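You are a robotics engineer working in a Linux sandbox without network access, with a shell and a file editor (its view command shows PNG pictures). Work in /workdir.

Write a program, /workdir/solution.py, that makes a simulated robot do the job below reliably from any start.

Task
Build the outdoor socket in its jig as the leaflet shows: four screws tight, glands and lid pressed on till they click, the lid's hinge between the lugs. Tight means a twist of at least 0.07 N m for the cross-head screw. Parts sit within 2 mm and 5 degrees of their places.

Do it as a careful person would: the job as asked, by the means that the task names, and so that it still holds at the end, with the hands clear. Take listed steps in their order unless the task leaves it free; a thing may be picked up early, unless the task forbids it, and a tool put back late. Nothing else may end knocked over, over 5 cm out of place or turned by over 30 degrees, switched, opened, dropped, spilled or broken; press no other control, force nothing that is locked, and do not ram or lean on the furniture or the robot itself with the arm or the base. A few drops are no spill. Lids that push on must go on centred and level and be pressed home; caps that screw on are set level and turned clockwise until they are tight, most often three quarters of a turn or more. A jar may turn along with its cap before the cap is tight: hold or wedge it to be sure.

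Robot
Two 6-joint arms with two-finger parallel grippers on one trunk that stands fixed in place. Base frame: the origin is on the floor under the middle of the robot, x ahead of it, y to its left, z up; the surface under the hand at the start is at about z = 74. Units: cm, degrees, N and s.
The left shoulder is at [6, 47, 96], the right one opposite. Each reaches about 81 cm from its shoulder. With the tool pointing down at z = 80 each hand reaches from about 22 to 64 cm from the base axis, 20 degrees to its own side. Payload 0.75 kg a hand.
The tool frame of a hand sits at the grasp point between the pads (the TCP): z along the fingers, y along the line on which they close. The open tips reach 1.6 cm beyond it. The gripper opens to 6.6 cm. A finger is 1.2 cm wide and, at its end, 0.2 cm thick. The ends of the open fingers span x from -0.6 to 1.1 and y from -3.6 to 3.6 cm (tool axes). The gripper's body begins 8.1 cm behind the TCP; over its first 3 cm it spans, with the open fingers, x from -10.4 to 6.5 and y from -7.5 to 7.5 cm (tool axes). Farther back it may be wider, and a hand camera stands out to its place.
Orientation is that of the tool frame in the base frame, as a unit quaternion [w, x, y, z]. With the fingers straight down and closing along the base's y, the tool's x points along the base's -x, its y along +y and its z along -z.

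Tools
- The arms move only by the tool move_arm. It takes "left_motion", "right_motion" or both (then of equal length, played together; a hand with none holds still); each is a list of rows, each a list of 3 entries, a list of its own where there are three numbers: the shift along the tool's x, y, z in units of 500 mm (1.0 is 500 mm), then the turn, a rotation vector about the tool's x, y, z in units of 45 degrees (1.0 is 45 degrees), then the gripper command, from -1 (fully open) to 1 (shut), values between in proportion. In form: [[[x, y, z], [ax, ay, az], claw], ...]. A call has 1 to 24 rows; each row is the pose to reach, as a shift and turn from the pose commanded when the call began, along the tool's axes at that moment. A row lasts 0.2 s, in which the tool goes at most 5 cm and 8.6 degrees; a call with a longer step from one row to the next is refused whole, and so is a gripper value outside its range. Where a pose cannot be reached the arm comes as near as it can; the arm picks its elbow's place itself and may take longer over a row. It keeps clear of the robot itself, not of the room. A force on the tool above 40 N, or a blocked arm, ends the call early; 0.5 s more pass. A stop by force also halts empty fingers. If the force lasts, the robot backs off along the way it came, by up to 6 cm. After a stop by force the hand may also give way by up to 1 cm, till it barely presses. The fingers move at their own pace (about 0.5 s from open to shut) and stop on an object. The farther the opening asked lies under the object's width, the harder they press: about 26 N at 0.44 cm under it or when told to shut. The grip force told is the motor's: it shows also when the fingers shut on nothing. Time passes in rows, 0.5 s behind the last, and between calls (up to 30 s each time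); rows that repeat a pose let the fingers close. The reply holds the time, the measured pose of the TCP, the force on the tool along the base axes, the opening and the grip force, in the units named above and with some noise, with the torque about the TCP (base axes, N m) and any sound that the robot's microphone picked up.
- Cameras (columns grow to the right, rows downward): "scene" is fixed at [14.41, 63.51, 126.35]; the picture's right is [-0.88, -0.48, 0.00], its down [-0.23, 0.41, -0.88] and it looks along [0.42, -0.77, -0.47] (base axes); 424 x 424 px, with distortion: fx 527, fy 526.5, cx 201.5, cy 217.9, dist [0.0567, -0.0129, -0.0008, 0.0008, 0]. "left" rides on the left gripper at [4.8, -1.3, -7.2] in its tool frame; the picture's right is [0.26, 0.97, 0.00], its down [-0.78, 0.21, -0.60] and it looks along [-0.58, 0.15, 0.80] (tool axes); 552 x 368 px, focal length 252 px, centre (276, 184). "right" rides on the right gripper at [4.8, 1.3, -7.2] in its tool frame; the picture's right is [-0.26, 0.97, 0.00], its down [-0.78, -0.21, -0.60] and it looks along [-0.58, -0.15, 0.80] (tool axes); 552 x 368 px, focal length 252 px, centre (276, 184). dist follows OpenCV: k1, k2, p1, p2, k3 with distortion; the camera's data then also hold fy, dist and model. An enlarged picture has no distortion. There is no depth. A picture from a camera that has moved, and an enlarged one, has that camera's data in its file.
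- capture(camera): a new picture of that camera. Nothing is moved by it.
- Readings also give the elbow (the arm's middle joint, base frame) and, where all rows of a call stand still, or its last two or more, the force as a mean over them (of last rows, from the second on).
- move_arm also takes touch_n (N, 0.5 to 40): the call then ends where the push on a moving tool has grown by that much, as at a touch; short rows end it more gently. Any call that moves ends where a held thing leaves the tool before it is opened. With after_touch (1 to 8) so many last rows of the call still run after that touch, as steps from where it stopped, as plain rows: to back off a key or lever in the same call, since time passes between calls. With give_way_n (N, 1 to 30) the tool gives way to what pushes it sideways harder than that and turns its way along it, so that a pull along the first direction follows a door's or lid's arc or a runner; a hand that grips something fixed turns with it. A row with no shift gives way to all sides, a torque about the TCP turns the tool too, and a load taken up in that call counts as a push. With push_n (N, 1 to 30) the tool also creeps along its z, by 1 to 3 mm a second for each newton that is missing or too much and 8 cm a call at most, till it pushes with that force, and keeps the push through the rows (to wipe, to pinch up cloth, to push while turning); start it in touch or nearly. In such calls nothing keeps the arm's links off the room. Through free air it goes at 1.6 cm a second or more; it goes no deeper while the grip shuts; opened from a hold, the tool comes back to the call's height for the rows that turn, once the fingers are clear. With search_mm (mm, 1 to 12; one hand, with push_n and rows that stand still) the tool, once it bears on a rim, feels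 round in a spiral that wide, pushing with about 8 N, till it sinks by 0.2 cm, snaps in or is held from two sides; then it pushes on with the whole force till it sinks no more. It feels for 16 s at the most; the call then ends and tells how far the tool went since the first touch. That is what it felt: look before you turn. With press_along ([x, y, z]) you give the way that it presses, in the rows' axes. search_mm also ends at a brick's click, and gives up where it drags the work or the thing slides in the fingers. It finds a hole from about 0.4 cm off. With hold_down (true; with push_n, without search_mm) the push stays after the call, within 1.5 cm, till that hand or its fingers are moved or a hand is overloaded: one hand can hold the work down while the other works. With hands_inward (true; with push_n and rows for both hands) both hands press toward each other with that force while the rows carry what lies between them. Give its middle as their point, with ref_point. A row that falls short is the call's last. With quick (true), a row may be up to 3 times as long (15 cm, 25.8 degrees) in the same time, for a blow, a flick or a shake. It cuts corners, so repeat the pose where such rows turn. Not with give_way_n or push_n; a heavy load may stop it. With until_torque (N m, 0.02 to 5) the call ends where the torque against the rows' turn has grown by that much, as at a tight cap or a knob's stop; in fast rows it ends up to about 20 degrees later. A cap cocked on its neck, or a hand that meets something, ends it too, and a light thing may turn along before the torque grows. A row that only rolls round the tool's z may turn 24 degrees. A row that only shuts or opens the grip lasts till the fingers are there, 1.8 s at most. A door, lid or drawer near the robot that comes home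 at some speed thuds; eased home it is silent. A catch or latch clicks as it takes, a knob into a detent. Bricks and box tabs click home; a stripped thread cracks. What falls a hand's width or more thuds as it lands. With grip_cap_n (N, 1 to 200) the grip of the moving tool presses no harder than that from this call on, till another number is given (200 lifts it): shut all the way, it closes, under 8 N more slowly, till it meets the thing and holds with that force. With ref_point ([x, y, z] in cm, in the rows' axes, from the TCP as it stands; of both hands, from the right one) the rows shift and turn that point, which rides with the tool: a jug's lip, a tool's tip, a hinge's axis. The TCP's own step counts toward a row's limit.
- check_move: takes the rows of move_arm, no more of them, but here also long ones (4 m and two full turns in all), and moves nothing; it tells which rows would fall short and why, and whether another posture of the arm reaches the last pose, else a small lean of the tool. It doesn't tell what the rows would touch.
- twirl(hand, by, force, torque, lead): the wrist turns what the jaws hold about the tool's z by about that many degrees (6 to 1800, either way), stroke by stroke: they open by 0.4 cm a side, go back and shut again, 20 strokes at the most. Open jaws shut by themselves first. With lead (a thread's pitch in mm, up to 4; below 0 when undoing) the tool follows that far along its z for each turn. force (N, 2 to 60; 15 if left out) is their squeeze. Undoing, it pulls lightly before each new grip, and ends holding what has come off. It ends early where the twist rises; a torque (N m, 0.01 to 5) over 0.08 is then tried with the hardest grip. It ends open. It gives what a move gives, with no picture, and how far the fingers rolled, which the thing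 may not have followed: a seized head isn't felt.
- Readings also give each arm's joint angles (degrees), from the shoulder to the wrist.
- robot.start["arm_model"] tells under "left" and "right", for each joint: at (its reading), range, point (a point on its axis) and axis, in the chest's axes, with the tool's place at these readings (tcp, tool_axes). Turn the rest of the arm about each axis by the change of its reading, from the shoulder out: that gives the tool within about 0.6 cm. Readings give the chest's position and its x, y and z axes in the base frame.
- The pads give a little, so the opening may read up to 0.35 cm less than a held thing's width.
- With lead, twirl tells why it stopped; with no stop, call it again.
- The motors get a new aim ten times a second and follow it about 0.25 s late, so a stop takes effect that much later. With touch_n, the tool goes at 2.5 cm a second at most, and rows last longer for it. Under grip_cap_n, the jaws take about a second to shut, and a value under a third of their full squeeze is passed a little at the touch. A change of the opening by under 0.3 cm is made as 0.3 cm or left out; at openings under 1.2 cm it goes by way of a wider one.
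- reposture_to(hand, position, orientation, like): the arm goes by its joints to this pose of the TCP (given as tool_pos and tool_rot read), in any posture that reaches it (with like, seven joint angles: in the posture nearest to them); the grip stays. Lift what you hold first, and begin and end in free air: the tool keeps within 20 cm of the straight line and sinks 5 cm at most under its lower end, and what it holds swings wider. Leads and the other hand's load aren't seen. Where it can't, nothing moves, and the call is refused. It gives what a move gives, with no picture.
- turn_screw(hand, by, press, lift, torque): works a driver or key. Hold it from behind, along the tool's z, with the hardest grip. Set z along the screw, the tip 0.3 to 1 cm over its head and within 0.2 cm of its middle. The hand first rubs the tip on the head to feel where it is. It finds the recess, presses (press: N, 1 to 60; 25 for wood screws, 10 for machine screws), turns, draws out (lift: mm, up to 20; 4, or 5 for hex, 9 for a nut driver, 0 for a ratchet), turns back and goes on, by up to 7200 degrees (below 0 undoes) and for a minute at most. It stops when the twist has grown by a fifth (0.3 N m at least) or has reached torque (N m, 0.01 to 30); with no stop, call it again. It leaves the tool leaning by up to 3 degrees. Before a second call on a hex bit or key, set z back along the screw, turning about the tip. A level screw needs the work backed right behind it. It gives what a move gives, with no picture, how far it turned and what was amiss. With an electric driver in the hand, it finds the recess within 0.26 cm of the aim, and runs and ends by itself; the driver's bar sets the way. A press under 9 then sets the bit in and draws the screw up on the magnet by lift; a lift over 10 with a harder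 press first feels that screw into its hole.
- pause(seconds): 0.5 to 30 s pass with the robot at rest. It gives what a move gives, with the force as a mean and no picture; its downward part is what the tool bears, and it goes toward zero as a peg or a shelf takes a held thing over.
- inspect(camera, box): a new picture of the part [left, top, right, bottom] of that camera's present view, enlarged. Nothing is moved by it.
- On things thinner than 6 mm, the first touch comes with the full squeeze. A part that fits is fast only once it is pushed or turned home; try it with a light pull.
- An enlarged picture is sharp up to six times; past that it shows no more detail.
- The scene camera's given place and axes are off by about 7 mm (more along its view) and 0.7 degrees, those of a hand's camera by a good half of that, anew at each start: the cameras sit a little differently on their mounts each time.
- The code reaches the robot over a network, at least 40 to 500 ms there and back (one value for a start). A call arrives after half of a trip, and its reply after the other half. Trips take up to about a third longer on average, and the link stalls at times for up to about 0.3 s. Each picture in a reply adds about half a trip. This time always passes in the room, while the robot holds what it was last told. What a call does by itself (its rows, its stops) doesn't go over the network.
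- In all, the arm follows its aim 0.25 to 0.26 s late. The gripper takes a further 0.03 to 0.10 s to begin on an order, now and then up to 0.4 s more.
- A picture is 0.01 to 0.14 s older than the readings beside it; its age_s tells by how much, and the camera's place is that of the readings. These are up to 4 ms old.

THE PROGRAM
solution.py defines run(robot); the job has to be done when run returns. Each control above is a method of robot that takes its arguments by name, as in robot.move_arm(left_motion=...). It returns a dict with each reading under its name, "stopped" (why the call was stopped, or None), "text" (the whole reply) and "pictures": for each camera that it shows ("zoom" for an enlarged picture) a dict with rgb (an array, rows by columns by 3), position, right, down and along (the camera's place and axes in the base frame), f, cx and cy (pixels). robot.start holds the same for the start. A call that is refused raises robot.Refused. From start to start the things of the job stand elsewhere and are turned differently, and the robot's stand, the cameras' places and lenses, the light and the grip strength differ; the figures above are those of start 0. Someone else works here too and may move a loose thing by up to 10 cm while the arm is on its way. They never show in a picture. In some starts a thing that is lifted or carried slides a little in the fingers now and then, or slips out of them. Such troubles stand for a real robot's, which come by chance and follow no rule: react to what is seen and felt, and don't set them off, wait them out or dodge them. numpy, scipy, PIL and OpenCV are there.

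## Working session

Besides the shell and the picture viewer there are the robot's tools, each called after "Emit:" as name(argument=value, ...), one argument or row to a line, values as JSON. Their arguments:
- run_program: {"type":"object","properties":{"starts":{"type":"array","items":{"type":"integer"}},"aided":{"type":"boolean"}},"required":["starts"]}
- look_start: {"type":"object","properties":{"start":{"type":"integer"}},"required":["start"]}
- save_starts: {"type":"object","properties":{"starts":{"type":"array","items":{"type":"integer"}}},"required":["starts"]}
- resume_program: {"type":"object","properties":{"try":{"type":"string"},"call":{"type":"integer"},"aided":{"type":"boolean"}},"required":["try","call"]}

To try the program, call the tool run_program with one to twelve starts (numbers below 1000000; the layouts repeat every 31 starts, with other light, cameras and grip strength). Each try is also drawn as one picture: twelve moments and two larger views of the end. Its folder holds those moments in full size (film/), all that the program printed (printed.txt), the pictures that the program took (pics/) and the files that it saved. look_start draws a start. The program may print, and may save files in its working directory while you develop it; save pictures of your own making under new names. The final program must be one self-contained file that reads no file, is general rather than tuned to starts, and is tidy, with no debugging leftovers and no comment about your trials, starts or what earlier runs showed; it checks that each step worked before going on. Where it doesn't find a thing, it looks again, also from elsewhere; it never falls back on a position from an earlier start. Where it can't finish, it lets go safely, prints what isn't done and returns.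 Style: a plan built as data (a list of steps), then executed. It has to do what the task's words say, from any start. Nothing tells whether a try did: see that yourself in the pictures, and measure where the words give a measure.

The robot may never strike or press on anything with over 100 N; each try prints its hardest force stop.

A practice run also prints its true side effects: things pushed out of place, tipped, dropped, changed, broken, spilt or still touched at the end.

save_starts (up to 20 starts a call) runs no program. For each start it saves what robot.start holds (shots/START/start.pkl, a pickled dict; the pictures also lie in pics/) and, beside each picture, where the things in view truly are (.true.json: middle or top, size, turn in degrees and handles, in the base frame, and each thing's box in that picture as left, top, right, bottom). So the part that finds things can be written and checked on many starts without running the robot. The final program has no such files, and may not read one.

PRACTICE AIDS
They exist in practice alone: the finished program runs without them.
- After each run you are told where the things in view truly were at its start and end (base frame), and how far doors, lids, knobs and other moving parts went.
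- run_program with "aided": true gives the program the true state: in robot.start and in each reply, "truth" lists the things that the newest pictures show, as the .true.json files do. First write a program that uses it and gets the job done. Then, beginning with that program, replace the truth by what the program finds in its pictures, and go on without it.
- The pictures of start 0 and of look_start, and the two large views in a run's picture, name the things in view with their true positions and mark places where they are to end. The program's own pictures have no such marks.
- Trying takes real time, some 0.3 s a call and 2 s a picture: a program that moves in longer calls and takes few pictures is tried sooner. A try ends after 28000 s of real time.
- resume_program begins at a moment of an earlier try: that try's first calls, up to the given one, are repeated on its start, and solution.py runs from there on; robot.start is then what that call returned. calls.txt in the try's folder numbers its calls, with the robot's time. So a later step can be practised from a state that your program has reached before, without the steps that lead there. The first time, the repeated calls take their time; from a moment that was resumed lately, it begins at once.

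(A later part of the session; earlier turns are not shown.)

```bash
cd /workdir; wc -l src/*.py; cat src/85_job.py
```

```text
   100 src/10_geom.py
   144 src/20_shape.py
   228 src/30_vision.py
   127 src/40_parts.py
   332 src/50_arm.py
   335 src/60_cell.py
   277 src/70_eyes.py
   196 src/80_hands.py
   127 src/83_driver.py
   355 src/85_job.py
    21 src/88_plan.py
    21 src/90_run.py
  2263 total

# ---------------------------------------------------------------- the job

SEEKING = np.vstack([[0, 0], ring(0.18, 5)[[0, 2, 4, 1, 3]], ring(0.35, 7)[[0, 3, 6, 2, 5, 1, 4]]])    # strokes across a hole
# Places along the foot of the terminal strip where it may be pushed, each with the direction that it faces.
SHOVES = [(s * np.array(p), s * out) for s in (-1, 1)
          for p, out in (((1.7, 0, 0), X), ((-1.1, 0.8, 0), Y), ((0, 0.8, 0), Y), ((1.1, 0.8, 0), Y))]


class Job(Driving):
    """The steps of the leaflet."""

    errand = None
    retried = False

    def calibrate_cameras(self):
        for arm in self.arms:
            self.calibrate(arm)

    def calibrate_arms(self):
        """Finds the jig and looks at it from several places."""
        self.search([self.jig])
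        for side, position, heading, lean in LOOKOUTS:
            arm, T = getattr(self, side), pose(position, pointing(heading, lean))
            if self.in_view(arm, self.jig, T) > 0.7 and blur(arm.doubt(self.jig.T, arm.solve(T))) > 0.2:
                self.travel(arm, T)
                self.locate(arm, self.jig)

    def survey(self):
        self.search(self.things[:8])

    def fetch(self, part, aside=False):
        """Gets a part into a hand that can seat it, and gives that arm, the grip and the seat.  Or only puts it aside."""
        self.stow_driver()
        arm = self.holder(part)
        self.retried = bool(arm) and not self.retried
        if arm:
            self.travel(arm, arm.lifted)
            self.regard(arm, 0.3, 4)
            if not self.retried:
                self.put_down(arm)
        for _ in range(14):
            if not self.holder(part):
                self.search([self.carrier(part)])
                self.errand = self.plan(part, aside)
                if not self.errand:
                    self.make_way(part)
                    continue
                if not self.pick(self.errand[0], part, self.errand[1]):
                    continue
            arm, grip, goal, last = self.errand
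            if not last:
                self.set_down(arm, grip, goal)
            if last or aside:
                return arm, grip, goal
        raise Trouble('could not get hold of the ' + part.name)

    def make_way(self, part):
        """Puts aside what keeps the hands from a part or its seat, or else rakes the part out to where they reach it."""
        for other in (self.strip, self.gasket, self.insert, self.lid):
            if other is not part and other.T is not None and not other.fixed:
                T, other.T = other.T, None
                helps = self.plan(part)
                other.T = T
                if helps and self.plan(other, True):
                    self.fetch(other, True)
                    return
        if self.carrier(part) is not part or not self.choices(part, part.grips, part.alike(self.jig.T @ part.seat), True):
            raise Trouble('there is no way to bring the %s to its place' % part.name)
        self.rake(part)
        self.stow_driver()

    def sight_jig(self, arm, goal):
        """Unless the arm is known well in that posture, corrects it from one nearby where the held part hides little of the jig."""
        def merit(T):
            q = arm.solve(T, goal, spare=1)
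            if q is None or self.room(self.balls(arm, q, arm.width), self.placed()) < 1.5:
                return -np.inf
            return min(self.in_view(arm, self.jig, T), 0.6) - 0.006 * arm.apart(q, goal)

        views = [pose(shift) @ arm.tool(goal) for shift in itertools.product((-8, -4, -2, 0, 2, 4), range(-8, 9, 4), (0, 3, 7))]
        for T in sorted(views, key=merit, reverse=True)[:4]:
            print('  doubt %.2f' % blur(arm.doubt(self.jig.T, goal)))  # DEV
            if blur(arm.doubt(self.jig.T, goal)) > 0.16 and merit(T) > -np.inf:
                self.travel(arm, arm.solve(T, goal))
                if not self.locate(arm, self.jig):
                    arm.forget()

    def line_up(self, arm, seat, height, reference, within=0.08):
        """Brings the held part to rest on the axis of its seat, that far from it."""
        part, way, place = arm.held, -seat[:3, 2], inv(reference.T) @ seat
        for attempt in range(6):
            self.regard(arm)
            if not self.locate(arm, reference) and blur(arm.doubt(seat)) > 0.2:
                raise Trouble('the %s does not show' % reference.name)
            T, point = reference.T @ place @ pose(Z * height) @ inv(arm.grip), apply(arm.grip, Z * part.shape.low[2])
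            off = arm.off(T, point)
            print('  line up', off.round(2), rotvec(arm.T @ inv(T)).round(1))  # DEV
            if arm.near(T, way, point, within * 1.2 + attempt ** 2 / 100, 0.25) and norm(rotvec(arm.T @ inv(T))) < 1.2 + attempt / 5:
                return T, point
            arm.settle(T, way, point, within * (1 + attempt / 4))
        raise Trouble('the %s cannot be lined up' % part.name)

    def bring(self, part):
        """Fetches a part and holds it before its seat."""
        arm, grip, seat = self.fetch(part)
        poses = [seat @ pose(Z * height) @ inv(arm.grip) for height in (part.lift, grip.drop)]
        way = arm.through(poses)
        if way is not None:
            self.sight_jig(arm, way[0])
        self.travel(arm, *poses)
        return arm, grip, seat

    def leave(self, arm, grip, seat, away=4.0):
        """Lets go of a part at its seat and backs off."""
        part = self.release(arm, grip.loose)
        part.T, part.fixed = seat, True
        arm.go(pose(seat[:3, 2] * away) @ arm.T, step=0.6, rest=2)
        arm.jaws(OPEN)

    def spot(self, arm, part, reference):
        """Where a part is seen to lie that should be in its seat or near it.  None if it does not show."""
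        if not self.locate(arm, reference):
            return None
        pic = self.snap(arm, apply(part.T, part.shape.points), 1.0)
        prior = spread(0.3, 0.3, 6, 4) if part.period else spread(0.3, 0.02, 4, 4)
        fit = self.match(arm, pic, part, [part.T] * 2, 0.6, prior)
        return arm.T @ arm.camera @ fit.T if fit.score > (0.55 if part.period else 0.4) and fit.count > 60 else None

    def sits(self, arm, part, reference, across=0.2, up=0.25, tilt=3.0, seat=None):
        """Looks whether a part lies in its seat, and notes where it is."""
        seat, seen = part.T if seat is None else seat, self.spot(arm, part, reference)
        for arm, q in self.viewpoints(part.middle, 18) if seen is None else ():
            self.travel(arm, q)
            seen = self.spot(arm, part, self.jig)
            if seen is not None:
                break
        if seen is None:
            raise Trouble('the %s does not show in its place' % part.name)
        off = untwist(inv(seat) @ seen)
        print('  misfit', part.name, off)  # DEV
        part.fixed = norm(off[:2]) < across and abs(off[2]) < up and norm(off[3:]) < tilt
        part.T = seat if part.fixed else seen
        return part.fixed

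    def verify(self, arm, part, *limits):
        if not self.sits(arm, part, self.jig, *limits):
            raise Trouble('the %s does not sit right' % part.name)

    def build_in(self, part):
        """From now on the jig is known by the looks of this part too."""
        self.jig.hold(self.jig.holds + [(part, inv(self.jig.T) @ part.T)])

    def press_home(self, arm, way, point, forces):
        """Pushes ever harder till there is a click."""
        T = arm.T
        for force in forces:
            arm.push([way * force * k for k in (0.7, 0.85, 1)], point, T)
            print('   press', force, arm.off(T, point).round(2), arm.force.round(1))  # DEV
            if 'snap' in arm.heard:
                break
        arm.push([way * force * k for k in (0.6, 0.3, 0)], point, arm.T)
        return 'snap' in arm.heard

    def poke(self, arm, spot):
        """Presses down on a spot under the hand with the shut fingers till there is a click."""
        point = min((TIP + X * x for x in (-0.48, 0.48)), key=lambda p: apply(arm.T, p)[2])
        T = pose(spot - apply(arm.T, point)) @ arm.T
        arm.jaws(0)
        arm.settle(pose(Z * 0.9) @ T, point=point, within=0.15)
        arm.feel(T, -Z, 0.3, point)
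        clicked = self.press_home(arm, -Z, point, (10, 15, 20, 25, 30, 34))
        arm.go(pose(Z * 4) @ T, step=0.6, rest=2)
        arm.jaws(OPEN)
        return clicked

    def seat_box(self):
        arm, grip, seat = self.bring(self.box)
        _, point = self.line_up(arm, seat, 5.9, self.jig, 0.1)
        arm.feel(seat @ inv(arm.grip), -Z, 0.4, point, force=5, step=0.4)
        self.leave(arm, grip, seat)
        self.verify(arm, self.box)
        self.build_in(self.box)

    def lay_strip(self):
        """Lets the strip go over its pocket: lower down the fingers have no room to open."""
        arm, grip, seat = self.bring(self.strip)
        self.line_up(arm, seat, 4.0, self.jig, 0.12)
        self.line_up(arm, seat, grip.drop, self.jig, 0.04)
        self.leave(arm, grip, seat, 5.0)
        self.sits(arm, self.strip, self.box, 0.25, 0.2, 4)

    def nudge_strip(self):
        """If the strip has caught on the rim of its pocket, pushes it with the driver's bit till it drops in."""
        def tool(tip, z):
            return pose(apply(seat, np.r_[np.clip(tip[:2], -2.25, 2.25), z]), upright) @ inv(arm.grip)

        strip = self.strip
        if strip.fixed:
            return
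        seat = min(strip.alike(self.jig.T @ strip.seat), key=lambda T: norm(rotvec(inv(T) @ strip.T)))
        arm = self.holder(self.driver) or self.take_driver()
        upright, _ = self.stance(arm, seat[:3, 3])
        self.travel(arm, tool(X, 7.5))
        for k in range(16):
            self.regard(arm)
            if self.sits(arm, strip, self.jig, 0.25, 0.2, 4, seat):
                break
            now = inv(seat) @ strip.T
            spot, out = max(SHOVES, key=lambda s: (apply(now, s[0]) - s[0]) @ (s[1] * (1, 1.6, 0) + 0.5 * Z))
            over = max((apply(now, spot) - spot) @ out, 0)
            touch = apply(now, spot + Z) + 0.28 * out
            start, end = touch + 0.3 * out, touch - (over + 0.06 + 0.01 * k) * out
            print('  shove', spot, 'over %.2f' % over, start.round(2), end.round(2))  # DEV
            tip = arm.grip[:3, 3]
            arm.go(tool(start, 3.2), rest=2)
            arm.settle(tool(start, 2.3), point=tip, within=0.1)
            arm.go(tool(start, 0.75), step=0.3, rest=2)
            print('   down', arm.off(tool(start, 0.75), tip).round(2), arm.force)  # DEV
            arm.go(tool(end, 0.75), step=0.08, rest=2)
            print('   end', arm.off(tool(end, 0.75), tip).round(2), arm.force)  # DEV
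            arm.go(tool(start, 0.9), step=0.2)
            arm.go(tool(start, 3.2), step=0.5, rest=2)
        arm.go(tool(X, 3.2))
        arm.go(tool(X, 7.5), rest=2)
        if not strip.fixed:
            raise Trouble('the terminal strip does not drop into its pocket')

    def seat_gland(self, number):
        gland = self.glands[number]
        arm, grip, seat = self.bring(gland)
        _, point = self.line_up(arm, seat, 1.2, self.jig, 0.06)
        T, way, arm.heard = seat @ inv(arm.grip), -seat[:3, 2], ''
        inside = (arm.feel(T, way, 0.3, point, force=4) < 0.6 or
                  arm.wriggle(pose(-way * 0.4) @ T, way, point, SEEKING @ seat[:3, :2].T, 0.2, 3))
        if not (inside and self.press_home(arm, way, point, (10, 14, 18, 22, 26))):
            arm.go(seat @ pose(Z * gland.lift) @ inv(arm.grip), step=0.4)
            raise Trouble('the %s did not click' % gland.name)
        self.leave(arm, grip, seat, gland.lift)

    def seat_gasket(self):
        arm, grip, seat = self.bring(self.gasket)
        self.line_up(arm, seat, 1.3, self.jig, 0.12)
        self.line_up(arm, seat, grip.drop, self.jig, 0.06)
        self.leave(arm, grip, seat)
        self.verify(arm, self.gasket)
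        self.build_in(self.gasket)

    def seat_insert(self):
        arm, grip, seat = self.bring(self.insert)
        self.line_up(arm, seat, 3.5, self.jig, 0.2)
        _, point = self.line_up(arm, seat, 1.0, self.jig, 0.05)
        arm.feel(seat @ inv(arm.grip), -Z, 0.3, point, force=4)
        self.leave(arm, grip, seat)
        self.verify(arm, self.insert)
        self.build_in(self.insert)

    def seat_screw(self, number):
        screw = self.screws[number]
        arm, grip, seat = self.bring(screw)
        self.hole.T = pose(seat[:3, 3] - Z * 0.8)
        self.locate(arm, self.jig)
        self.locate(arm, self.hole, 0.15)
        for k in range(10):
            aim = self.hole.T[:3, 3] + np.r_[0.35 * SEEKING[max(k - 2, 0)], 0.8]
            above, point = self.line_up(arm, pose(aim, seat), 1.5, self.hole, 0.04)
            T = pose(-Z * 1.5) @ above
            short = arm.feel(T, -Z, 0.0, point, force=2.0, step=0.25)
            if short < 0.38 or short < 0.9 and arm.wriggle(T, -Z, point, at_height(0.8 * SEEKING[:6], 0), 0.3, 2):
                break
            arm.go(pose(Z * 0.3) @ above, step=0.4)
        else:
            raise Trouble('%s does not go into its hole' % screw.name)
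        self.leave(arm, grip, seat)
        self.verify(arm, screw, 0.25, 0.3, 20)

    def drive(self, number):
        """Runs a screw in till the driver's clutch clicks."""
        screw = self.screws[number]
        arm = self.holder(self.driver) or self.take_driver()
        hole = apply(self.jig.T, screw.seat[:3, 3])
        head, _ = self.stance(arm, hole)
        self.travel(arm, pose(Z * 2) @ head @ inv(arm.grip))
        if self.locate(arm, self.jig) and self.locate(arm, screw, 0.2):
            head[:2, 3] += np.clip(screw.T[:3, 3] - hole, -0.08, 0.08)[:2]
        _, tip = self.line_up(arm, head, 0.6, self.jig, 0.15)
        T = head @ inv(arm.grip)
        for _ in range(4):
            arm.settle(pose(-Z * 0.1) @ T, point=tip, within=0.08, depth=0.15)
            arm.feel(T, -Z, 1.0, tip, force=1.5)
            if arm.near(T, Z, tip, 0.2, 1.0):
                break
        arm.heard, forces = '', np.linspace(2, 12, 5)
        for _ in range(8):
            arm.push([-Z * force for force in forces], tip, pose(Z * arm.off(T, tip)[2]) @ T, rest=10)
            forces = [12]
            if 'click' in arm.heard:
                break
        sunk = arm.near(pose(-Z * 0.8) @ T, Z, tip, 0.3, 0.25)
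        print('   drive', arm.off(T, tip), arm.force)  # DEV
        arm.push([-Z * 6, -Z * 2], tip)
        unwound = arm.T @ arm.grip @ turned(Z * 3) @ inv(arm.grip)
        arm.go(unwound, step=0.3, rest=2)
        arm.go(pose(Z * 1.8) @ unwound, step=0.25, rest=2)
        if 'click' not in arm.heard or not sunk:
            raise Trouble('%s did not run in tight' % screw.name)
        screw.T = pose(hole - Z * 0.43)

    def stow_driver(self):
        arm = self.holder(self.driver)
        if not arm:
            return
        self.bore.T = self.block.T
        mouth, _ = self.stance(arm, self.bore.T[:3, 3], -Z * BORE_DEPTH, yaw_of(self.block.T) + np.arange(-15, 16, 3))
        self.travel(arm, pose(Z * 2.5) @ mouth @ inv(arm.grip))
        if not self.locate(arm, self.bore, 1.2):
            raise Trouble('the hole in the tool block does not show')
        above, tip = self.line_up(arm, pose(self.bore.T[:3, 3], mouth), 0.8, self.bore, 0.12)
        if arm.feel(pose(-Z * (0.8 + BORE_DEPTH)) @ above, -Z, 0.8, tip, force=3.5, step=0.4) > 1:
            arm.go(above, step=0.5)
            raise Trouble('the driver does not go into the tool block')
        arm.sag -= arm.give(arm.q, -Z * DRIVER_WEIGHT, TIP)
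        arm.push([np.zeros(3)])
        self.release(arm, OPEN)
        self.driver.T = pose(self.bore.T[:3, 3] - Z * BORE_DEPTH, levelled(self.driver.T))
        self.driver.hold([(self.block, inv(self.driver.T) @ self.block.T)])
        arm.go(arm.T @ pose(-Z * 7), rest=2)

    def seat_lid(self):
        arm, grip, seat = self.bring(self.lid)
        self.line_up(arm, seat, 1.8, self.jig, 0.15)
        _, point = self.line_up(arm, seat, 0.9, self.jig, 0.05)
        T, arm.heard = seat @ inv(arm.grip), ''
        if arm.feel(T, -Z, 0.2, point, force=4) > 0.38 and not arm.wriggle(T, -Z, point, SEEKING @ seat[:3, :2].T, 0.35, 3):
            arm.go(pose(Z * self.lid.lift) @ T, step=0.4)
            raise Trouble('the lid does not go on')
        self.leave(arm, grip, seat)
        if 'snap' not in arm.heard and not self.poke(arm, apply(seat, Z * 0.95)):
            self.lid.fixed = False
            raise Trouble('the lid did not click')
        self.verify(arm, self.lid, 0.25, 0.4, 9)

    def clear_hands(self):
        for arm in self.arms:
            self.park(arm)

    def give_up(self):
        """Puts down what the hands hold and takes them clear."""
        for arm in self.arms:
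            with contextlib.suppress(Trouble, self.robot.Refused):
                if arm.held is self.driver:
                    self.stow_driver()
                elif arm.held:
                    self.put_down(arm)
                self.park(arm)
```

```bash
cd /workdir; cat src/88_plan.py src/90_run.py; cat dev/full.py dev/tail.py
```

```text
# ---------------------------------------------------------------- the plan

PLAN = [
    ('see how the cameras sit', Job.calibrate_cameras),
    ('find the jig and see how the arms read', Job.calibrate_arms),
    ('find the parts and the driver', Job.survey),
    ('set the box into the jig', Job.seat_box),
    ('lay the terminal strip into the box', Job.lay_strip),
    ('get the terminal strip into its pocket', Job.nudge_strip),
    ('press in the right gland', Job.seat_gland, 0),
    ('press in the left gland', Job.seat_gland, 1),
    ('lay the gasket on the box', Job.seat_gasket),
    ('set the insert on the gasket', Job.seat_insert),
    *[('stand screw %d in its hole' % (k + 1), Job.seat_screw, k) for k in range(4)],
    *[('drive screw %d tight' % (k + 1), Job.drive, k) for k in (0, 3, 1, 2)],
    ('put the driver back', Job.stow_driver),
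    ('press the lid on', Job.seat_lid),
    ('take the hands clear', Job.clear_hands),
]


def attempt(job, task, step, arguments):
    """Does a step, and again if it goes wrong.  Tells whether it worked in the end."""
    for _ in range(4):
        try:
            step(job, *arguments)
            return True
        except (Trouble, job.robot.Refused) as trouble:
            print('Trying to %s: %s' % (task, trouble))
    return False


def run(robot):
    job = Job(robot)
    for number, (task, step, *arguments) in enumerate(PLAN):
        if not attempt(job, task, step, arguments):
            job.give_up()
            print('Not done: ' + '; '.join(left[0] for left in PLAN[number:]))
            return
    print('The socket is built.')
def experiment(b):
    import time,traceback
    for k,(task,step,*args) in enumerate(PLAN):
        if k<(b.extra or 0): continue
        b.extra=k; mark(b,'s%d'%k); print('STEP',k,task); t0=time.process_time()
        for attempt in range(4):
            try: step(b,*args); break
            except (Trouble,b.robot.Refused) as e: print('TROUBLE in',k,task,':',e)
        else: return
        print('CPU %.0f'%(time.process_time()-t0))
    print('ALL DONE')

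# ================================================================ DEV
import pickle, base64, zlib
np.set_printoptions(suppress=True, linewidth=200, precision=2)
import builtins
_out = open('dev.txt', 'w')
def print(*a, **k):
    builtins.print(*a, **k, file=_out, flush=True)
    if str(a[0]).startswith(('TROUBLE', 'ALL DONE', 'CRASH')): builtins.print(*a)
class Counted:
    def __init__(s, robot, n=0):
        s._r, s.n, s.pics, s.truth, s.clock = robot, n, 0, None, 0
        s.start = robot.start
    def __getattr__(s, k):
        f = getattr(s._r, k)
        if k == 'Refused': return f
        def g(**a):
            s.n += 1
            r = f(**a)
            if k == 'inspect': s.pics += 1
            s.truth = r.get('truth', s.truth); s.clock = r.get('clock', s.clock)
            if k == 'check_move' and 'short' in r['text']: print('  [%d] CHECK' % s.n, r['text'][:400])
            if 'out of reach' in r['text']: print('  [%d] SHORT' % s.n, [l for l in r['text'].split('\n') if 'out of reach' in l])
            if r.get('stopped'): print('  [%d] STOPPED' % s.n, r['stopped'])
            for l in r['text'].split('\n'):
                if any(w in l.lower() for w in ('sound', 'snap', 'click', 'thud', 'crack', 'heard', 'microphone')): print('  [%d] ' % s.n, l[:200])
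            return r
        return g
LOG = []
_match = Eyes.match
def _m(self, arm, pic, thing, guesses, reach, prior):
    fit = _match(self, arm, pic, thing, guesses, reach, prior)
    if pic.f > arm.lens.f * 1.001 or len(guesses) < 4:
        W = arm.T @ arm.camera @ fit.T; g = min(guesses, key=lambda g: norm(rotvec(inv(g) @ W)))
        print('  [%d p%d] %s sees %s %.2f n%d reach %.1f d' % (self.robot.n, self.robot.pics, arm.side[0], thing.name, fit.score, fit.count, reach), (W - g)[:3, 3], rotvec(W @ inv(g)).round(1))
        names = {id(t.shape): t.name for t in self.things}
        LOG.append(dict(n=self.robot.n, p=self.robot.pics, side=arm.side, name=thing.name, holds=[(h.name, T) for h, T in thing.holds], T=fit.T, score=fit.score, guesses=guesses, reach=reach, prior=prior,
                        others=[(names.get(id(s), round(arm.width, 2)), T) for s, T in self.around(arm, thing, guesses[0])],
                        cam=arm.T @ arm.camera, camera=arm.camera, q=arm.q, truth=self.robot.truth, errors=arm.errors.copy(), P=arm.covariance, info=fit.info, count=fit.count, evidence=fit.evidence))
    return fit
Eyes.match = _m
def traced(cls, name, show):
    f = getattr(cls, name)
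    def g(self, *a, **k):
        r = f(self, *a, **k); print('[%d] %s' % (self.robot.n, name), show(self, r, *a, **k)); return r
    setattr(cls, name, g)
traced(Driving, 'clearing', lambda s, r, a, p: (p.T[:3, 3], r))
traced(Hands, 'plan', lambda s, r, p, *a: r and (p.name, a, r[0].side, r[1].lean, apply(r[1].T, TIP), 'F' if r[1].flipped else 'n', r[2][:2, 3], round(yaw_of(r[2])), (r[2] @ r[1].T)[:3, 2], r[3]))
traced(Hands, 'pick', lambda s, r, arm, p, g: (r, arm.width, None if not r else untwist(g.T @ arm.grip)))
traced(Arm, 'jaws', lambda s, r, o, *a: (o, s.width))
traced(Arm, 'settle', lambda s, r, T, *a, **k: (s.off(T), rotvec(s.T @ inv(T))))
SET = []
_follow = Arm.follow
def _f(self, path, learn=0.6, rest=1, **o):
    sag, q0 = self.sag.copy(), self.q
    r = _follow(self, path, learn, rest, **o)
    if learn != 0.6: SET.append(dict(n=self.robot.n, side=self.side, path=path[-5:], q0=q0, q=self.q, sag=sag, way=self.way, off=self.off(self.tool(path[-1])), held=self.held and self.held.name))
    return r
Arm.follow = _f
def dump(b):
    idx = lambda t: None if t is None else b.things.index(t)
    return dict(n=b.robot.n, pics=b.robot.pics, start={k: v for k, v in b.robot.start.items()},
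                arms=[{k: (idx(v) if k == 'held' else v) for k, v in a.__dict__.items() if k not in ('robot', 'lens')} for a in b.arms],
                things=[dict({k: v for k, v in t.__dict__.items() if k in ('T', 'fixed', 'height', 'done', 'fallen', 'last_seen')}, holds=[(idx(h), T) for h, T in t.holds]) for t in b.things],
                extra=getattr(b, 'extra', None), at_block=getattr(b, 'at_block', None))
def mark(b, name):
    d = dump(b); st = d['start'] = {k: v for k, v in d['start'].items() if k != 'truth'}
    st['pictures'] = {k: {kk: (vv[:1, :1] * 0 if kk == 'rgb' else vv) for kk, vv in v.items()} for k, v in st['pictures'].items()}
    pickle.dump(d, open('at_%s.pkl' % name, 'wb')); print('MARK', name, 'call', b.robot.n, 'clock', b.robot.clock)
def begin(cls, robot, state):
    if state is None:
        b = cls(Counted(robot)); b.extra = None; return b
    d = pickle.loads(zlib.decompress(base64.b64decode(state)))
    r = Counted(robot, d['n']); r.start = d['start']
    for v in r.start['pictures'].values(): v['rgb'] = np.zeros((368, 552, 3), np.uint8)
    b = cls(r); b.extra = d['extra']; b.at_block = d.get('at_block')
    for a, s in zip(b.arms, d['arms']):
        a.__dict__.update(s); a.held = None if s['held'] is None else b.things[s['held']]
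    for t, s in zip(b.things, d['things']):
        t.__dict__.update(s); t.hold([(b.things[i], T) for i, T in s['holds']])
    return b
def tru(b, name):
    for t in b.robot.truth or []:
        if name in t['name']: print('  TRUTH', t['name'], t['centre'], 'yaw', wrap(t.get('yaw', 0) + 90), 'tilt', t.get('tilt'))
def run(robot):
    b = begin(Job, robot, STATE)
    try: experiment(b)
    except Trouble as e: print('TROUBLE', e)
    except Exception:
        import traceback; print('CRASH', traceback.format_exc()[-700:])
    finally:
        pickle.dump(LOG, open('log.pkl', 'wb')); pickle.dump(SET, open('set.pkl', 'wb')); mark(b, 'end'); print(('.' * 99 + '\n') * 0, end='')
def again(f, *a, n=3):
    for k in range(n):
        try: return f(*a)
        except Slipped as e: print('SLIP', e)
    raise Trouble('slips')
def near_truth(b, name, p):
    c=[t for t in b.robot.truth or [] if name in t['name']]
    if c:
        t=min(c,key=lambda x:norm(np.subtract(x['centre'][:2],p[:2]))); print('  TRUTH', t['name'], t.get('pivot',t['centre']), 'yaw', t.get('yaw',t.get('now')), 'tilt', t.get('tilt'), t.get('foot_top_z','')); return t
```

```bash
cd /workdir; cat src/80_hands.py src/83_driver.py
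```

```text
# ---------------------------------------------------------------- picking up and setting down

RELAYS = [(x, y) for x in (29, 32, 35, 38, 41, 44) for y in range(-18, 19, 3)]


class Hands(Eyes):
    """Picks parts up, and passes them from hand to hand or from grip to grip by way of the table."""

    def risk(self, arm, part, grip, T, obstacles, seated=False):
        """How awkward it is for an arm to hold a part at T, coming from above or along the seat's axis; inf if it cannot."""
        tool = T @ grip.T
        if tool[2, 2] > -0.15:
            return np.inf
        drop, lift, opening = (T[:3, 2] * grip.drop, T[:3, 2] * part.lift, grip.loose) if seated else (0, Z * 3, grip.opening)
        way = arm.through([pose(lift) @ tool, pose(drop) @ tool], spare=2.5)
        if way is None:
            return np.inf
        above, q = way
        balls = np.vstack([self.balls(arm, p, opening, False) for p in (q, above)])
        tips, body = (self.room(balls[which], obstacles, False) for which in (balls[:, 3] == 0, balls[:, 3] > 0))
        if tips < part.gap or body < 0 or balls[:, 2].min() < TABLE - 0.1 and part is not self.gasket:
            return np.inf
        cramp = min(arm.leeway(q), arm.leeway(above), 15)
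        straight = min(abs(q[4]), abs(above[4]))
        near = 0.3 / (min(tips, 2) - part.gap + 0.2) + 1 / (min(body, 2.5) + 0.3) - 0.35
        near += 2.5 * max(1.5 - self.room(balls[balls[:, 3] > 0], [t for t in obstacles if t is self.driver]), 0)
        stretch = max(45 - q[2], 0) / 20 + 250 / min(q[2], above[2]) ** 2
        return near + 3 / cramp + max(20 - straight, 0) / 10 + grip.cost / 2 + seated * (stretch + grip.drop_cost)

    def choices(self, part, ways, poses, seated=False):
        """For each arm and grip that can hold the part in one of these poses: the least risk, and that pose."""
        obstacles, found = self.placed(part), {}
        for arm, grip, T in itertools.product(self.arms, ways, poses):
            risk = self.risk(arm, part, grip, T, obstacles, seated)
            if risk < found.get((arm, grip), (np.inf,))[0]:
                found[arm, grip] = risk, T
        return found

    def relays(self, part, rests, away=0.0):
        """Poses on the table at free places that both hands reach, at least so far from where the part is."""
        def space(place):
            ball = np.array([[*place, TABLE + 5, 0]])
            return min([6.0] + [t.shape.distance(apply(inv(t.T), ball[:, :3] - Z * h))[0] - part.radius
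                                for t in self.placed(part) for h in (4.5, 2)])

        def rank(place):
            far = max(norm(arm.shoulder[:2] - place) for arm in self.arms)
            return max(far - 56, 0) + 2 * (6 - space(place)) + 0.05 * norm(part.T[:2, 3] - place)

        best = []
        for place in sorted(RELAYS, key=rank):
            if space(place) > 1.5 and norm(part.T[:2, 3] - place) > away and all(norm(np.subtract(place, p)) > 5 for p in best):
                best.append(place)
        return [T for place in best[:4] for rest in rests
                for T in part.facings(flat(*place, TABLE) @ rest, 60 if part.round and rest[2, 2] > 0.9 else 15)]

    def first_move(self, part, starts, ends, relays):
        """The arm, the grip, the poses between which to move the part, and whether that is one of the ends and no relay."""
        def cheapest(options, poses, bound):
            """The best of these ways to hold the part that also works in one of the poses."""
            found = (bound,)
            for (arm, grip), (risk, T) in options:
                for place in poses if risk + grip.cost / 2 + 0.35 < found[0] else ():
                    if not grip.rough or place[2, :3] @ T[2, :3] > 0.95:
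                        found = min(found, (risk + self.risk(arm, part, grip, place, obstacles), arm, grip, T, place),
                                    key=lambda f: f[0])
            return found

        obstacles = self.placed(part)
        best = min(((risk + ends[key][0], *key, T, ends[key][1], True) for key, (risk, T) in starts.items() if key in ends),
                   key=lambda move: move[0], default=(np.inf,))
        starts, ends = (sorted(options.items(), key=lambda option: option[1][0]) for options in (starts, ends))
        for relay in relays if starts and ends else ():
            poses = part.alike(relay)[::2 if part.round else 1]
            onward = cheapest(ends, poses, best[0] - starts[0][1][0] - 0.5)
            there = cheapest(starts, poses, best[0] - onward[0] - 0.2) if len(onward) > 1 else ()
            if len(there) > 1:
                best = (there[0] + onward[0] + 0.2, *there[1:], False)
        return best[1:]

    def plan(self, part, aside=False):
        """The next move with a part: the arm, the grip, the pose to bring it to, and whether that is its seat.

        None if there is no way.  With `aside` the part is only to be put elsewhere on the table.
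        """
        pinches = part.pinches()
        starts = {**self.choices(part, part.grips, part.alike(part.T)), **self.choices(part, pinches, [part.T])}
        ends = self.choices(part, part.grips, part.alike(self.jig.T @ part.seat)[:None if part.round else 1], True)
        upright = [rest for rest in part.rests if rest[2, 2] > 0.9]
        same = [max(part.rests, key=lambda rest: max(T[2, :3] @ part.up for T in part.alike(rest)))] * bool(part.tumbled)
        better = [rest for rest in part.rests if 0.5 < rest[2, 2] - part.up[2] < 1.6]
        if aside:
            ends = {(arm, copy.copy(grip)): end for (arm, grip), end in ends.items()}
        move = self.first_move(part, starts, ends, self.relays(part, upright + same, 12 * aside))
        seated = bool(move) and move[-1]
        if not move and starts and ends and better:
            ends = self.choices(part, [grip for grip in pinches if not grip.rough],
                                [T for relay in self.relays(part, better)[::2] for T in part.alike(relay)[::1 + 3 * part.round]])
            move = self.first_move(part, starts, ends, self.relays(part, same))
        if not move:
            return None
        arm, grip, start, goal, _ = move
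        grip.cost += 0.3                       # so that another one gets its turn if this one fails
        grip = copy.copy(grip)
        grip.T = inv(part.T) @ start @ grip.T
        return arm, grip, goal @ inv(start) @ part.T, seated

    def carrier(self, part):
        """The stand if the part is on it, else the part itself."""
        return self.stand if any(held is part for held, _ in self.stand.holds) else part

    def holder(self, thing):
        return next((arm for arm in self.arms if arm.held is thing), None)

    def pick(self, arm, part, grip):
        """Takes hold of a part and lifts it.  Gives False if it lies elsewhere than was thought."""
        def above(height):
            """The tool's pose on its way in, where the fingers' ends are so far over the part's top."""
            T = part.T @ grip.T
            return T @ pose(Z * (height + part.heights.max() - apply(T, TIP)[2]) / T[2, 2])

        before, onward = part.T, [part.T @ grip.T, pose(Z * 3) @ part.T @ grip.T]
        arm.jaws(grip.opening)
        self.travel(arm, onward[1] if arm.through([above(2.5), *onward]) is None else above(2.5), *onward)
        carrier = self.carrier(part)
        if not (self.locate(arm, carrier, 1.0, 8) and (carrier is part or self.locate(arm, part, 0.4, 8))):
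            carrier.lose()
            return False
        moved = untwist(inv(before) @ part.T)
        if norm(moved[:3]) > 2.5 or norm(moved[3:]) > 20 or self.risk(arm, part, grip, part.T, self.placed(part)) == np.inf:
            return False
        for _ in range(4):
            arm.go(above(0.6), rest=2)
            if not self.locate(arm, part, 0.1):
                return False
            if norm(arm.off(above(0.6))) < 0.3:
                break
        goal = part.T @ grip.T
        floor = part.heights.min() if part.tumbled else TABLE
        dig = floor - apply(goal, hand_cloud(grip.opening, arm.sign)[:, :3])[:, 2].min()
        within = min(0.15, (grip.opening - grip.width) / 4)
        if dig > -0.3 * part.tumbled:
            arm.settle(pose(Z * (dig + 0.3)) @ goal, within=within, depth=0.15)
            arm.feel(pose(Z * dig) @ goal, -Z, 0.6, step=0.12)
        else:
            if within < 0.12:
                arm.settle(above(0.3), goal[:3, 2], within=within)
            arm.settle(goal, goal[:3, 2], within=0.15, depth=0.1, tries=8)
        tool = arm.T
        arm.jaws(0, part.squeeze)
        if not grip.least < arm.width < grip.width + 0.3:
            arm.jaws(grip.opening)
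            arm.go(above(2))
            return False
        arm.held, arm.grip, arm.grasped = part, inv(tool) @ part.T, arm.width
        arm.grip[1, 3] = inv(grip.T)[1, 3]
        for thing in self.things:
            thing.hold([h for h in thing.holds if thing is not part and h[0] is not part])
        arm.go(pose(Z * 3) @ arm.T, step=0.6, rest=2)
        arm.lifted = arm.q
        if not grip.rough:
            self.regard(arm, 0.15, 2)
        return True

    def release(self, arm, opening):
        part, arm.held = arm.held, None
        part.T = arm.T @ arm.grip
        arm.jaws(opening)
        return part

    def set_down(self, arm, grip, T):
        """Sets the held part on the table."""
        part = arm.held
        self.travel(arm, pose(Z * 3) @ T @ inv(arm.grip), T @ inv(arm.grip))
        if not grip.rough:
            self.regard(arm)
        tool = T @ inv(arm.grip)
        arm.go(pose(Z * 1.0) @ tool, step=0.5)
        arm.feel(tool, -Z, 1.2, apply(arm.grip, part.shape.centre))
        arm.push([np.zeros(3)])
        self.release(arm, grip.opening)
        part.T, part.fallen = levelled(pose(np.r_[part.T[:2, 3], T[2, 3]], part.T), T[2, :3]), True
        arm.go(pose(Z * 3.5) @ arm.T, rest=2)
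        if not self.locate(arm, part, 0.8, 48 if grip.rough else 8):
            part.lose()

    def put_down(self, arm):
        """Sets the held part on the table in the easiest way that there is."""
        part, grip = arm.held, copy.copy(self.errand[1])
        part.T, grip.T = arm.T @ arm.grip, inv(arm.grip)
        obstacles = self.placed(part)
        poses = [T for relay in self.relays(part, part.rests) for T in part.alike(relay)[::1 + part.round]]
        risks = [self.risk(arm, part, grip, T, obstacles) + 3 * (1 - T[2, 2]) for T in poses]
        if min(risks, default=np.inf) < np.inf:
            self.set_down(arm, grip, poses[np.argmin(risks)])

# ---------------------------------------------------------------- the electric driver

DRIVER_GRIPS = [Grip(4.2, 6.0, z, heading, 82, True, 0.4, 0, z / 10 + abs(heading) / 5)
                for z in (15.5, 17, 18.5) for heading in (0, -4, 4, -8, 8, -12, 12)]
DRIVER_WEIGHT = 4.0
RAKE_TILTS = (0, 15, -15)


class Driving(Hands):
    """Works the electric driver.  The hand holds it from the side, so that its camera sees the bit."""

    def comfort(self, arm, poses, opening, obstacles):
        """How much room the joints and the hand have in these tool poses; below 0 if they will not do."""
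        way = arm.through(poses)
        if way is None:
            return -9.0
        return min(min(3.0, (arm.leeway(q) - 2) / 4, (abs(q[4]) - 15) / 8, self.room(self.balls(arm, q, opening, False), obstacles))
                   for q in way)

    def take_driver(self, height=0.0):
        """Takes the driver out of its block, holding it at least so far from its tip."""
        driver = self.driver

        def poses(grip):
            T = driver.T @ grip.T
            return [T @ pose(-Z * 7), T, pose(Z * 8.5) @ T]

        def merit(arm, grip):
            return self.comfort(arm, poses(grip), grip.opening, self.placed(driver)) - grip.cost

        self.search([driver])
        arm = min(self.arms, key=lambda arm: norm(arm.shoulder - driver.middle))
        ways = [grip for grip in DRIVER_GRIPS if grip.T[2, 3] > height]
        grip = max(ways, key=lambda grip: merit(arm, grip))
        arm.jaws(grip.opening)
        self.travel(arm, *poses(grip))
        if not self.locate(arm, driver, 1.0, 8):
            driver.lose()
            raise Trouble('the driver is not where it was')
        grip = max(ways, key=lambda grip: merit(arm, grip))
        driver.hold([])
        for back in (5, 3.2):
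            arm.go(driver.T @ grip.T @ pose(-Z * back), rest=2)
            self.locate(arm, driver, 0.2)
        T = driver.T @ grip.T
        arm.settle(T, T[:3, 2], within=0.12, depth=0.12)
        tool = arm.T
        arm.jaws(0)
        arm.held, arm.grip, arm.grasped = driver, inv(tool) @ driver.T, arm.width
        arm.sag += arm.give(arm.q, -Z * DRIVER_WEIGHT, TIP)
        arm.go(pose(Z * 8.5) @ tool, step=0.7, rest=2)
        self.regard(arm, 0.3, 5)
        return arm

    def stance(self, arm, tip, stroke=np.zeros(3), headings=range(-80, 81, 10), tilts=(0,)):
        """The driver's pose with its bit at that point in which the arm has most room, also after a stroke; and that room."""
        def rated(heading, tilt):
            T = flat(*tip, heading) @ turned(Y * tilt)
            poses = [pose(shift) @ T @ inv(arm.grip) for shift in (Z * 3, Z * 0, stroke)]
            return T, self.comfort(arm, poses, arm.width, obstacles) - abs(heading - np.median(headings)) / 400 - abs(tilt) / 100

        obstacles = self.placed()
        return max(itertools.starmap(rated, itertools.product(headings, tilts)), key=lambda way: way[1])

    @staticmethod
    def behind(part, way):
        """Where the bit comes down to push a part that way."""
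        points = apply(part.T, part.shape.points)
        tip = part.middle + way * (((points - part.middle) @ way).min() - 0.8)
        return np.r_[tip[:2], part.heights.min() + min(np.ptp(part.heights) / 5, 0.35)]

    def clearing(self, arm, part):
        """The nearest place where a hand gets at a part from many sides, and to which it can slide straight."""
        def free(shift):
            points = [apply(pose(shift * k) @ part.T, part.spots) + Z * 0.3 for k in np.linspace(0, 1, 10)]
            gaps = [self.room(np.c_[p, np.zeros(len(p))], obstacles, False) for p in points]
            bit = self.behind(part, unit(shift)) + np.outer(np.arange(0.5, 9, 0.5), Z)
            return (all(gap > min(gaps[0] - 0.05 + 0.15 * k, 0.25 if raised else 1.0) for k, gap in enumerate(gaps)) and
                    self.room(np.c_[bit, np.zeros(len(bit))], obstacles) > 0.35)

        def reached(shift):
            tips = [self.behind(part, unit(shift)) + shift * k for k in (0, 1, 0.5)]
            return all(self.stance(arm, tip, unit(shift) * 2, tilts=RAKE_TILTS)[1] > 0.3 for tip in tips)

        def sides(shift):
            T = flat(*(part.middle + shift)[:2], TABLE + min(np.ptp(part.heights) * 0.8, 3.6))
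            return len({heading for heading, grip in probes for arm in self.arms
                        if self.risk(arm, part, grip, T, obstacles) < 1.8})

        obstacles, raised = self.placed(part), part.heights.min() > TABLE + 0.5
        probes = [(heading, grip) for heading in range(-90, 91, 15) for grip in grips(0, OPEN, 0, (heading,), (22, 36, 48))]
        for shift in (np.r_[way, 0] * far for far in range(3, 28, 2) for way in ring(1, 24)):
            if free(shift) and sides(shift) >= 5 and reached(shift):
                return part.middle + shift
        raise Trouble('there is no room to move the %s to' % part.name)

    def rake(self, part):
        """Pushes a part along with the driver's bit, stroke by stroke, to where a hand reaches it."""
        def stroke():
            way = (goal - part.middle) * (1, 1, 0)
            return self.behind(part, unit(way)), unit(way) * min(norm(way) + 1, 4.2)

        arm = self.holder(self.driver) or self.take_driver(18)
        goal, part.fallen = self.clearing(arm, part), True
        for _ in range(20):
            if norm((goal - part.middle)[:2]) < 1.5:
                return
            T, comfort = self.stance(arm, *stroke(), tilts=RAKE_TILTS)
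            if comfort < -0.2:
                raise Trouble('the driver does not get behind the ' + part.name)
            self.travel(arm, pose(Z * 3) @ T @ inv(arm.grip), T @ inv(arm.grip), margin=1.0)
            self.regard(arm)
            before = part.middle
            if not self.locate(arm, part, 1.0, 16):
                raise Trouble('the %s does not show' % part.name)
            goal = goal + part.middle - before
            tip, shift = stroke()
            tool = pose(tip, T) @ inv(arm.grip)
            for step in (Z * 3, Z * 0, shift, shift * 0.85, shift * 0.85 + Z * 3):
                arm.go(pose(step) @ tool, step=0.4)
            part.T = pose(shift * 0.6) @ part.T
            if part.heights.min() > TABLE + 0.5 or not self.locate(arm, part, 2.0, 56):
                part.lose()
                self.search([part])
                if self.plan(part):
                    return
```

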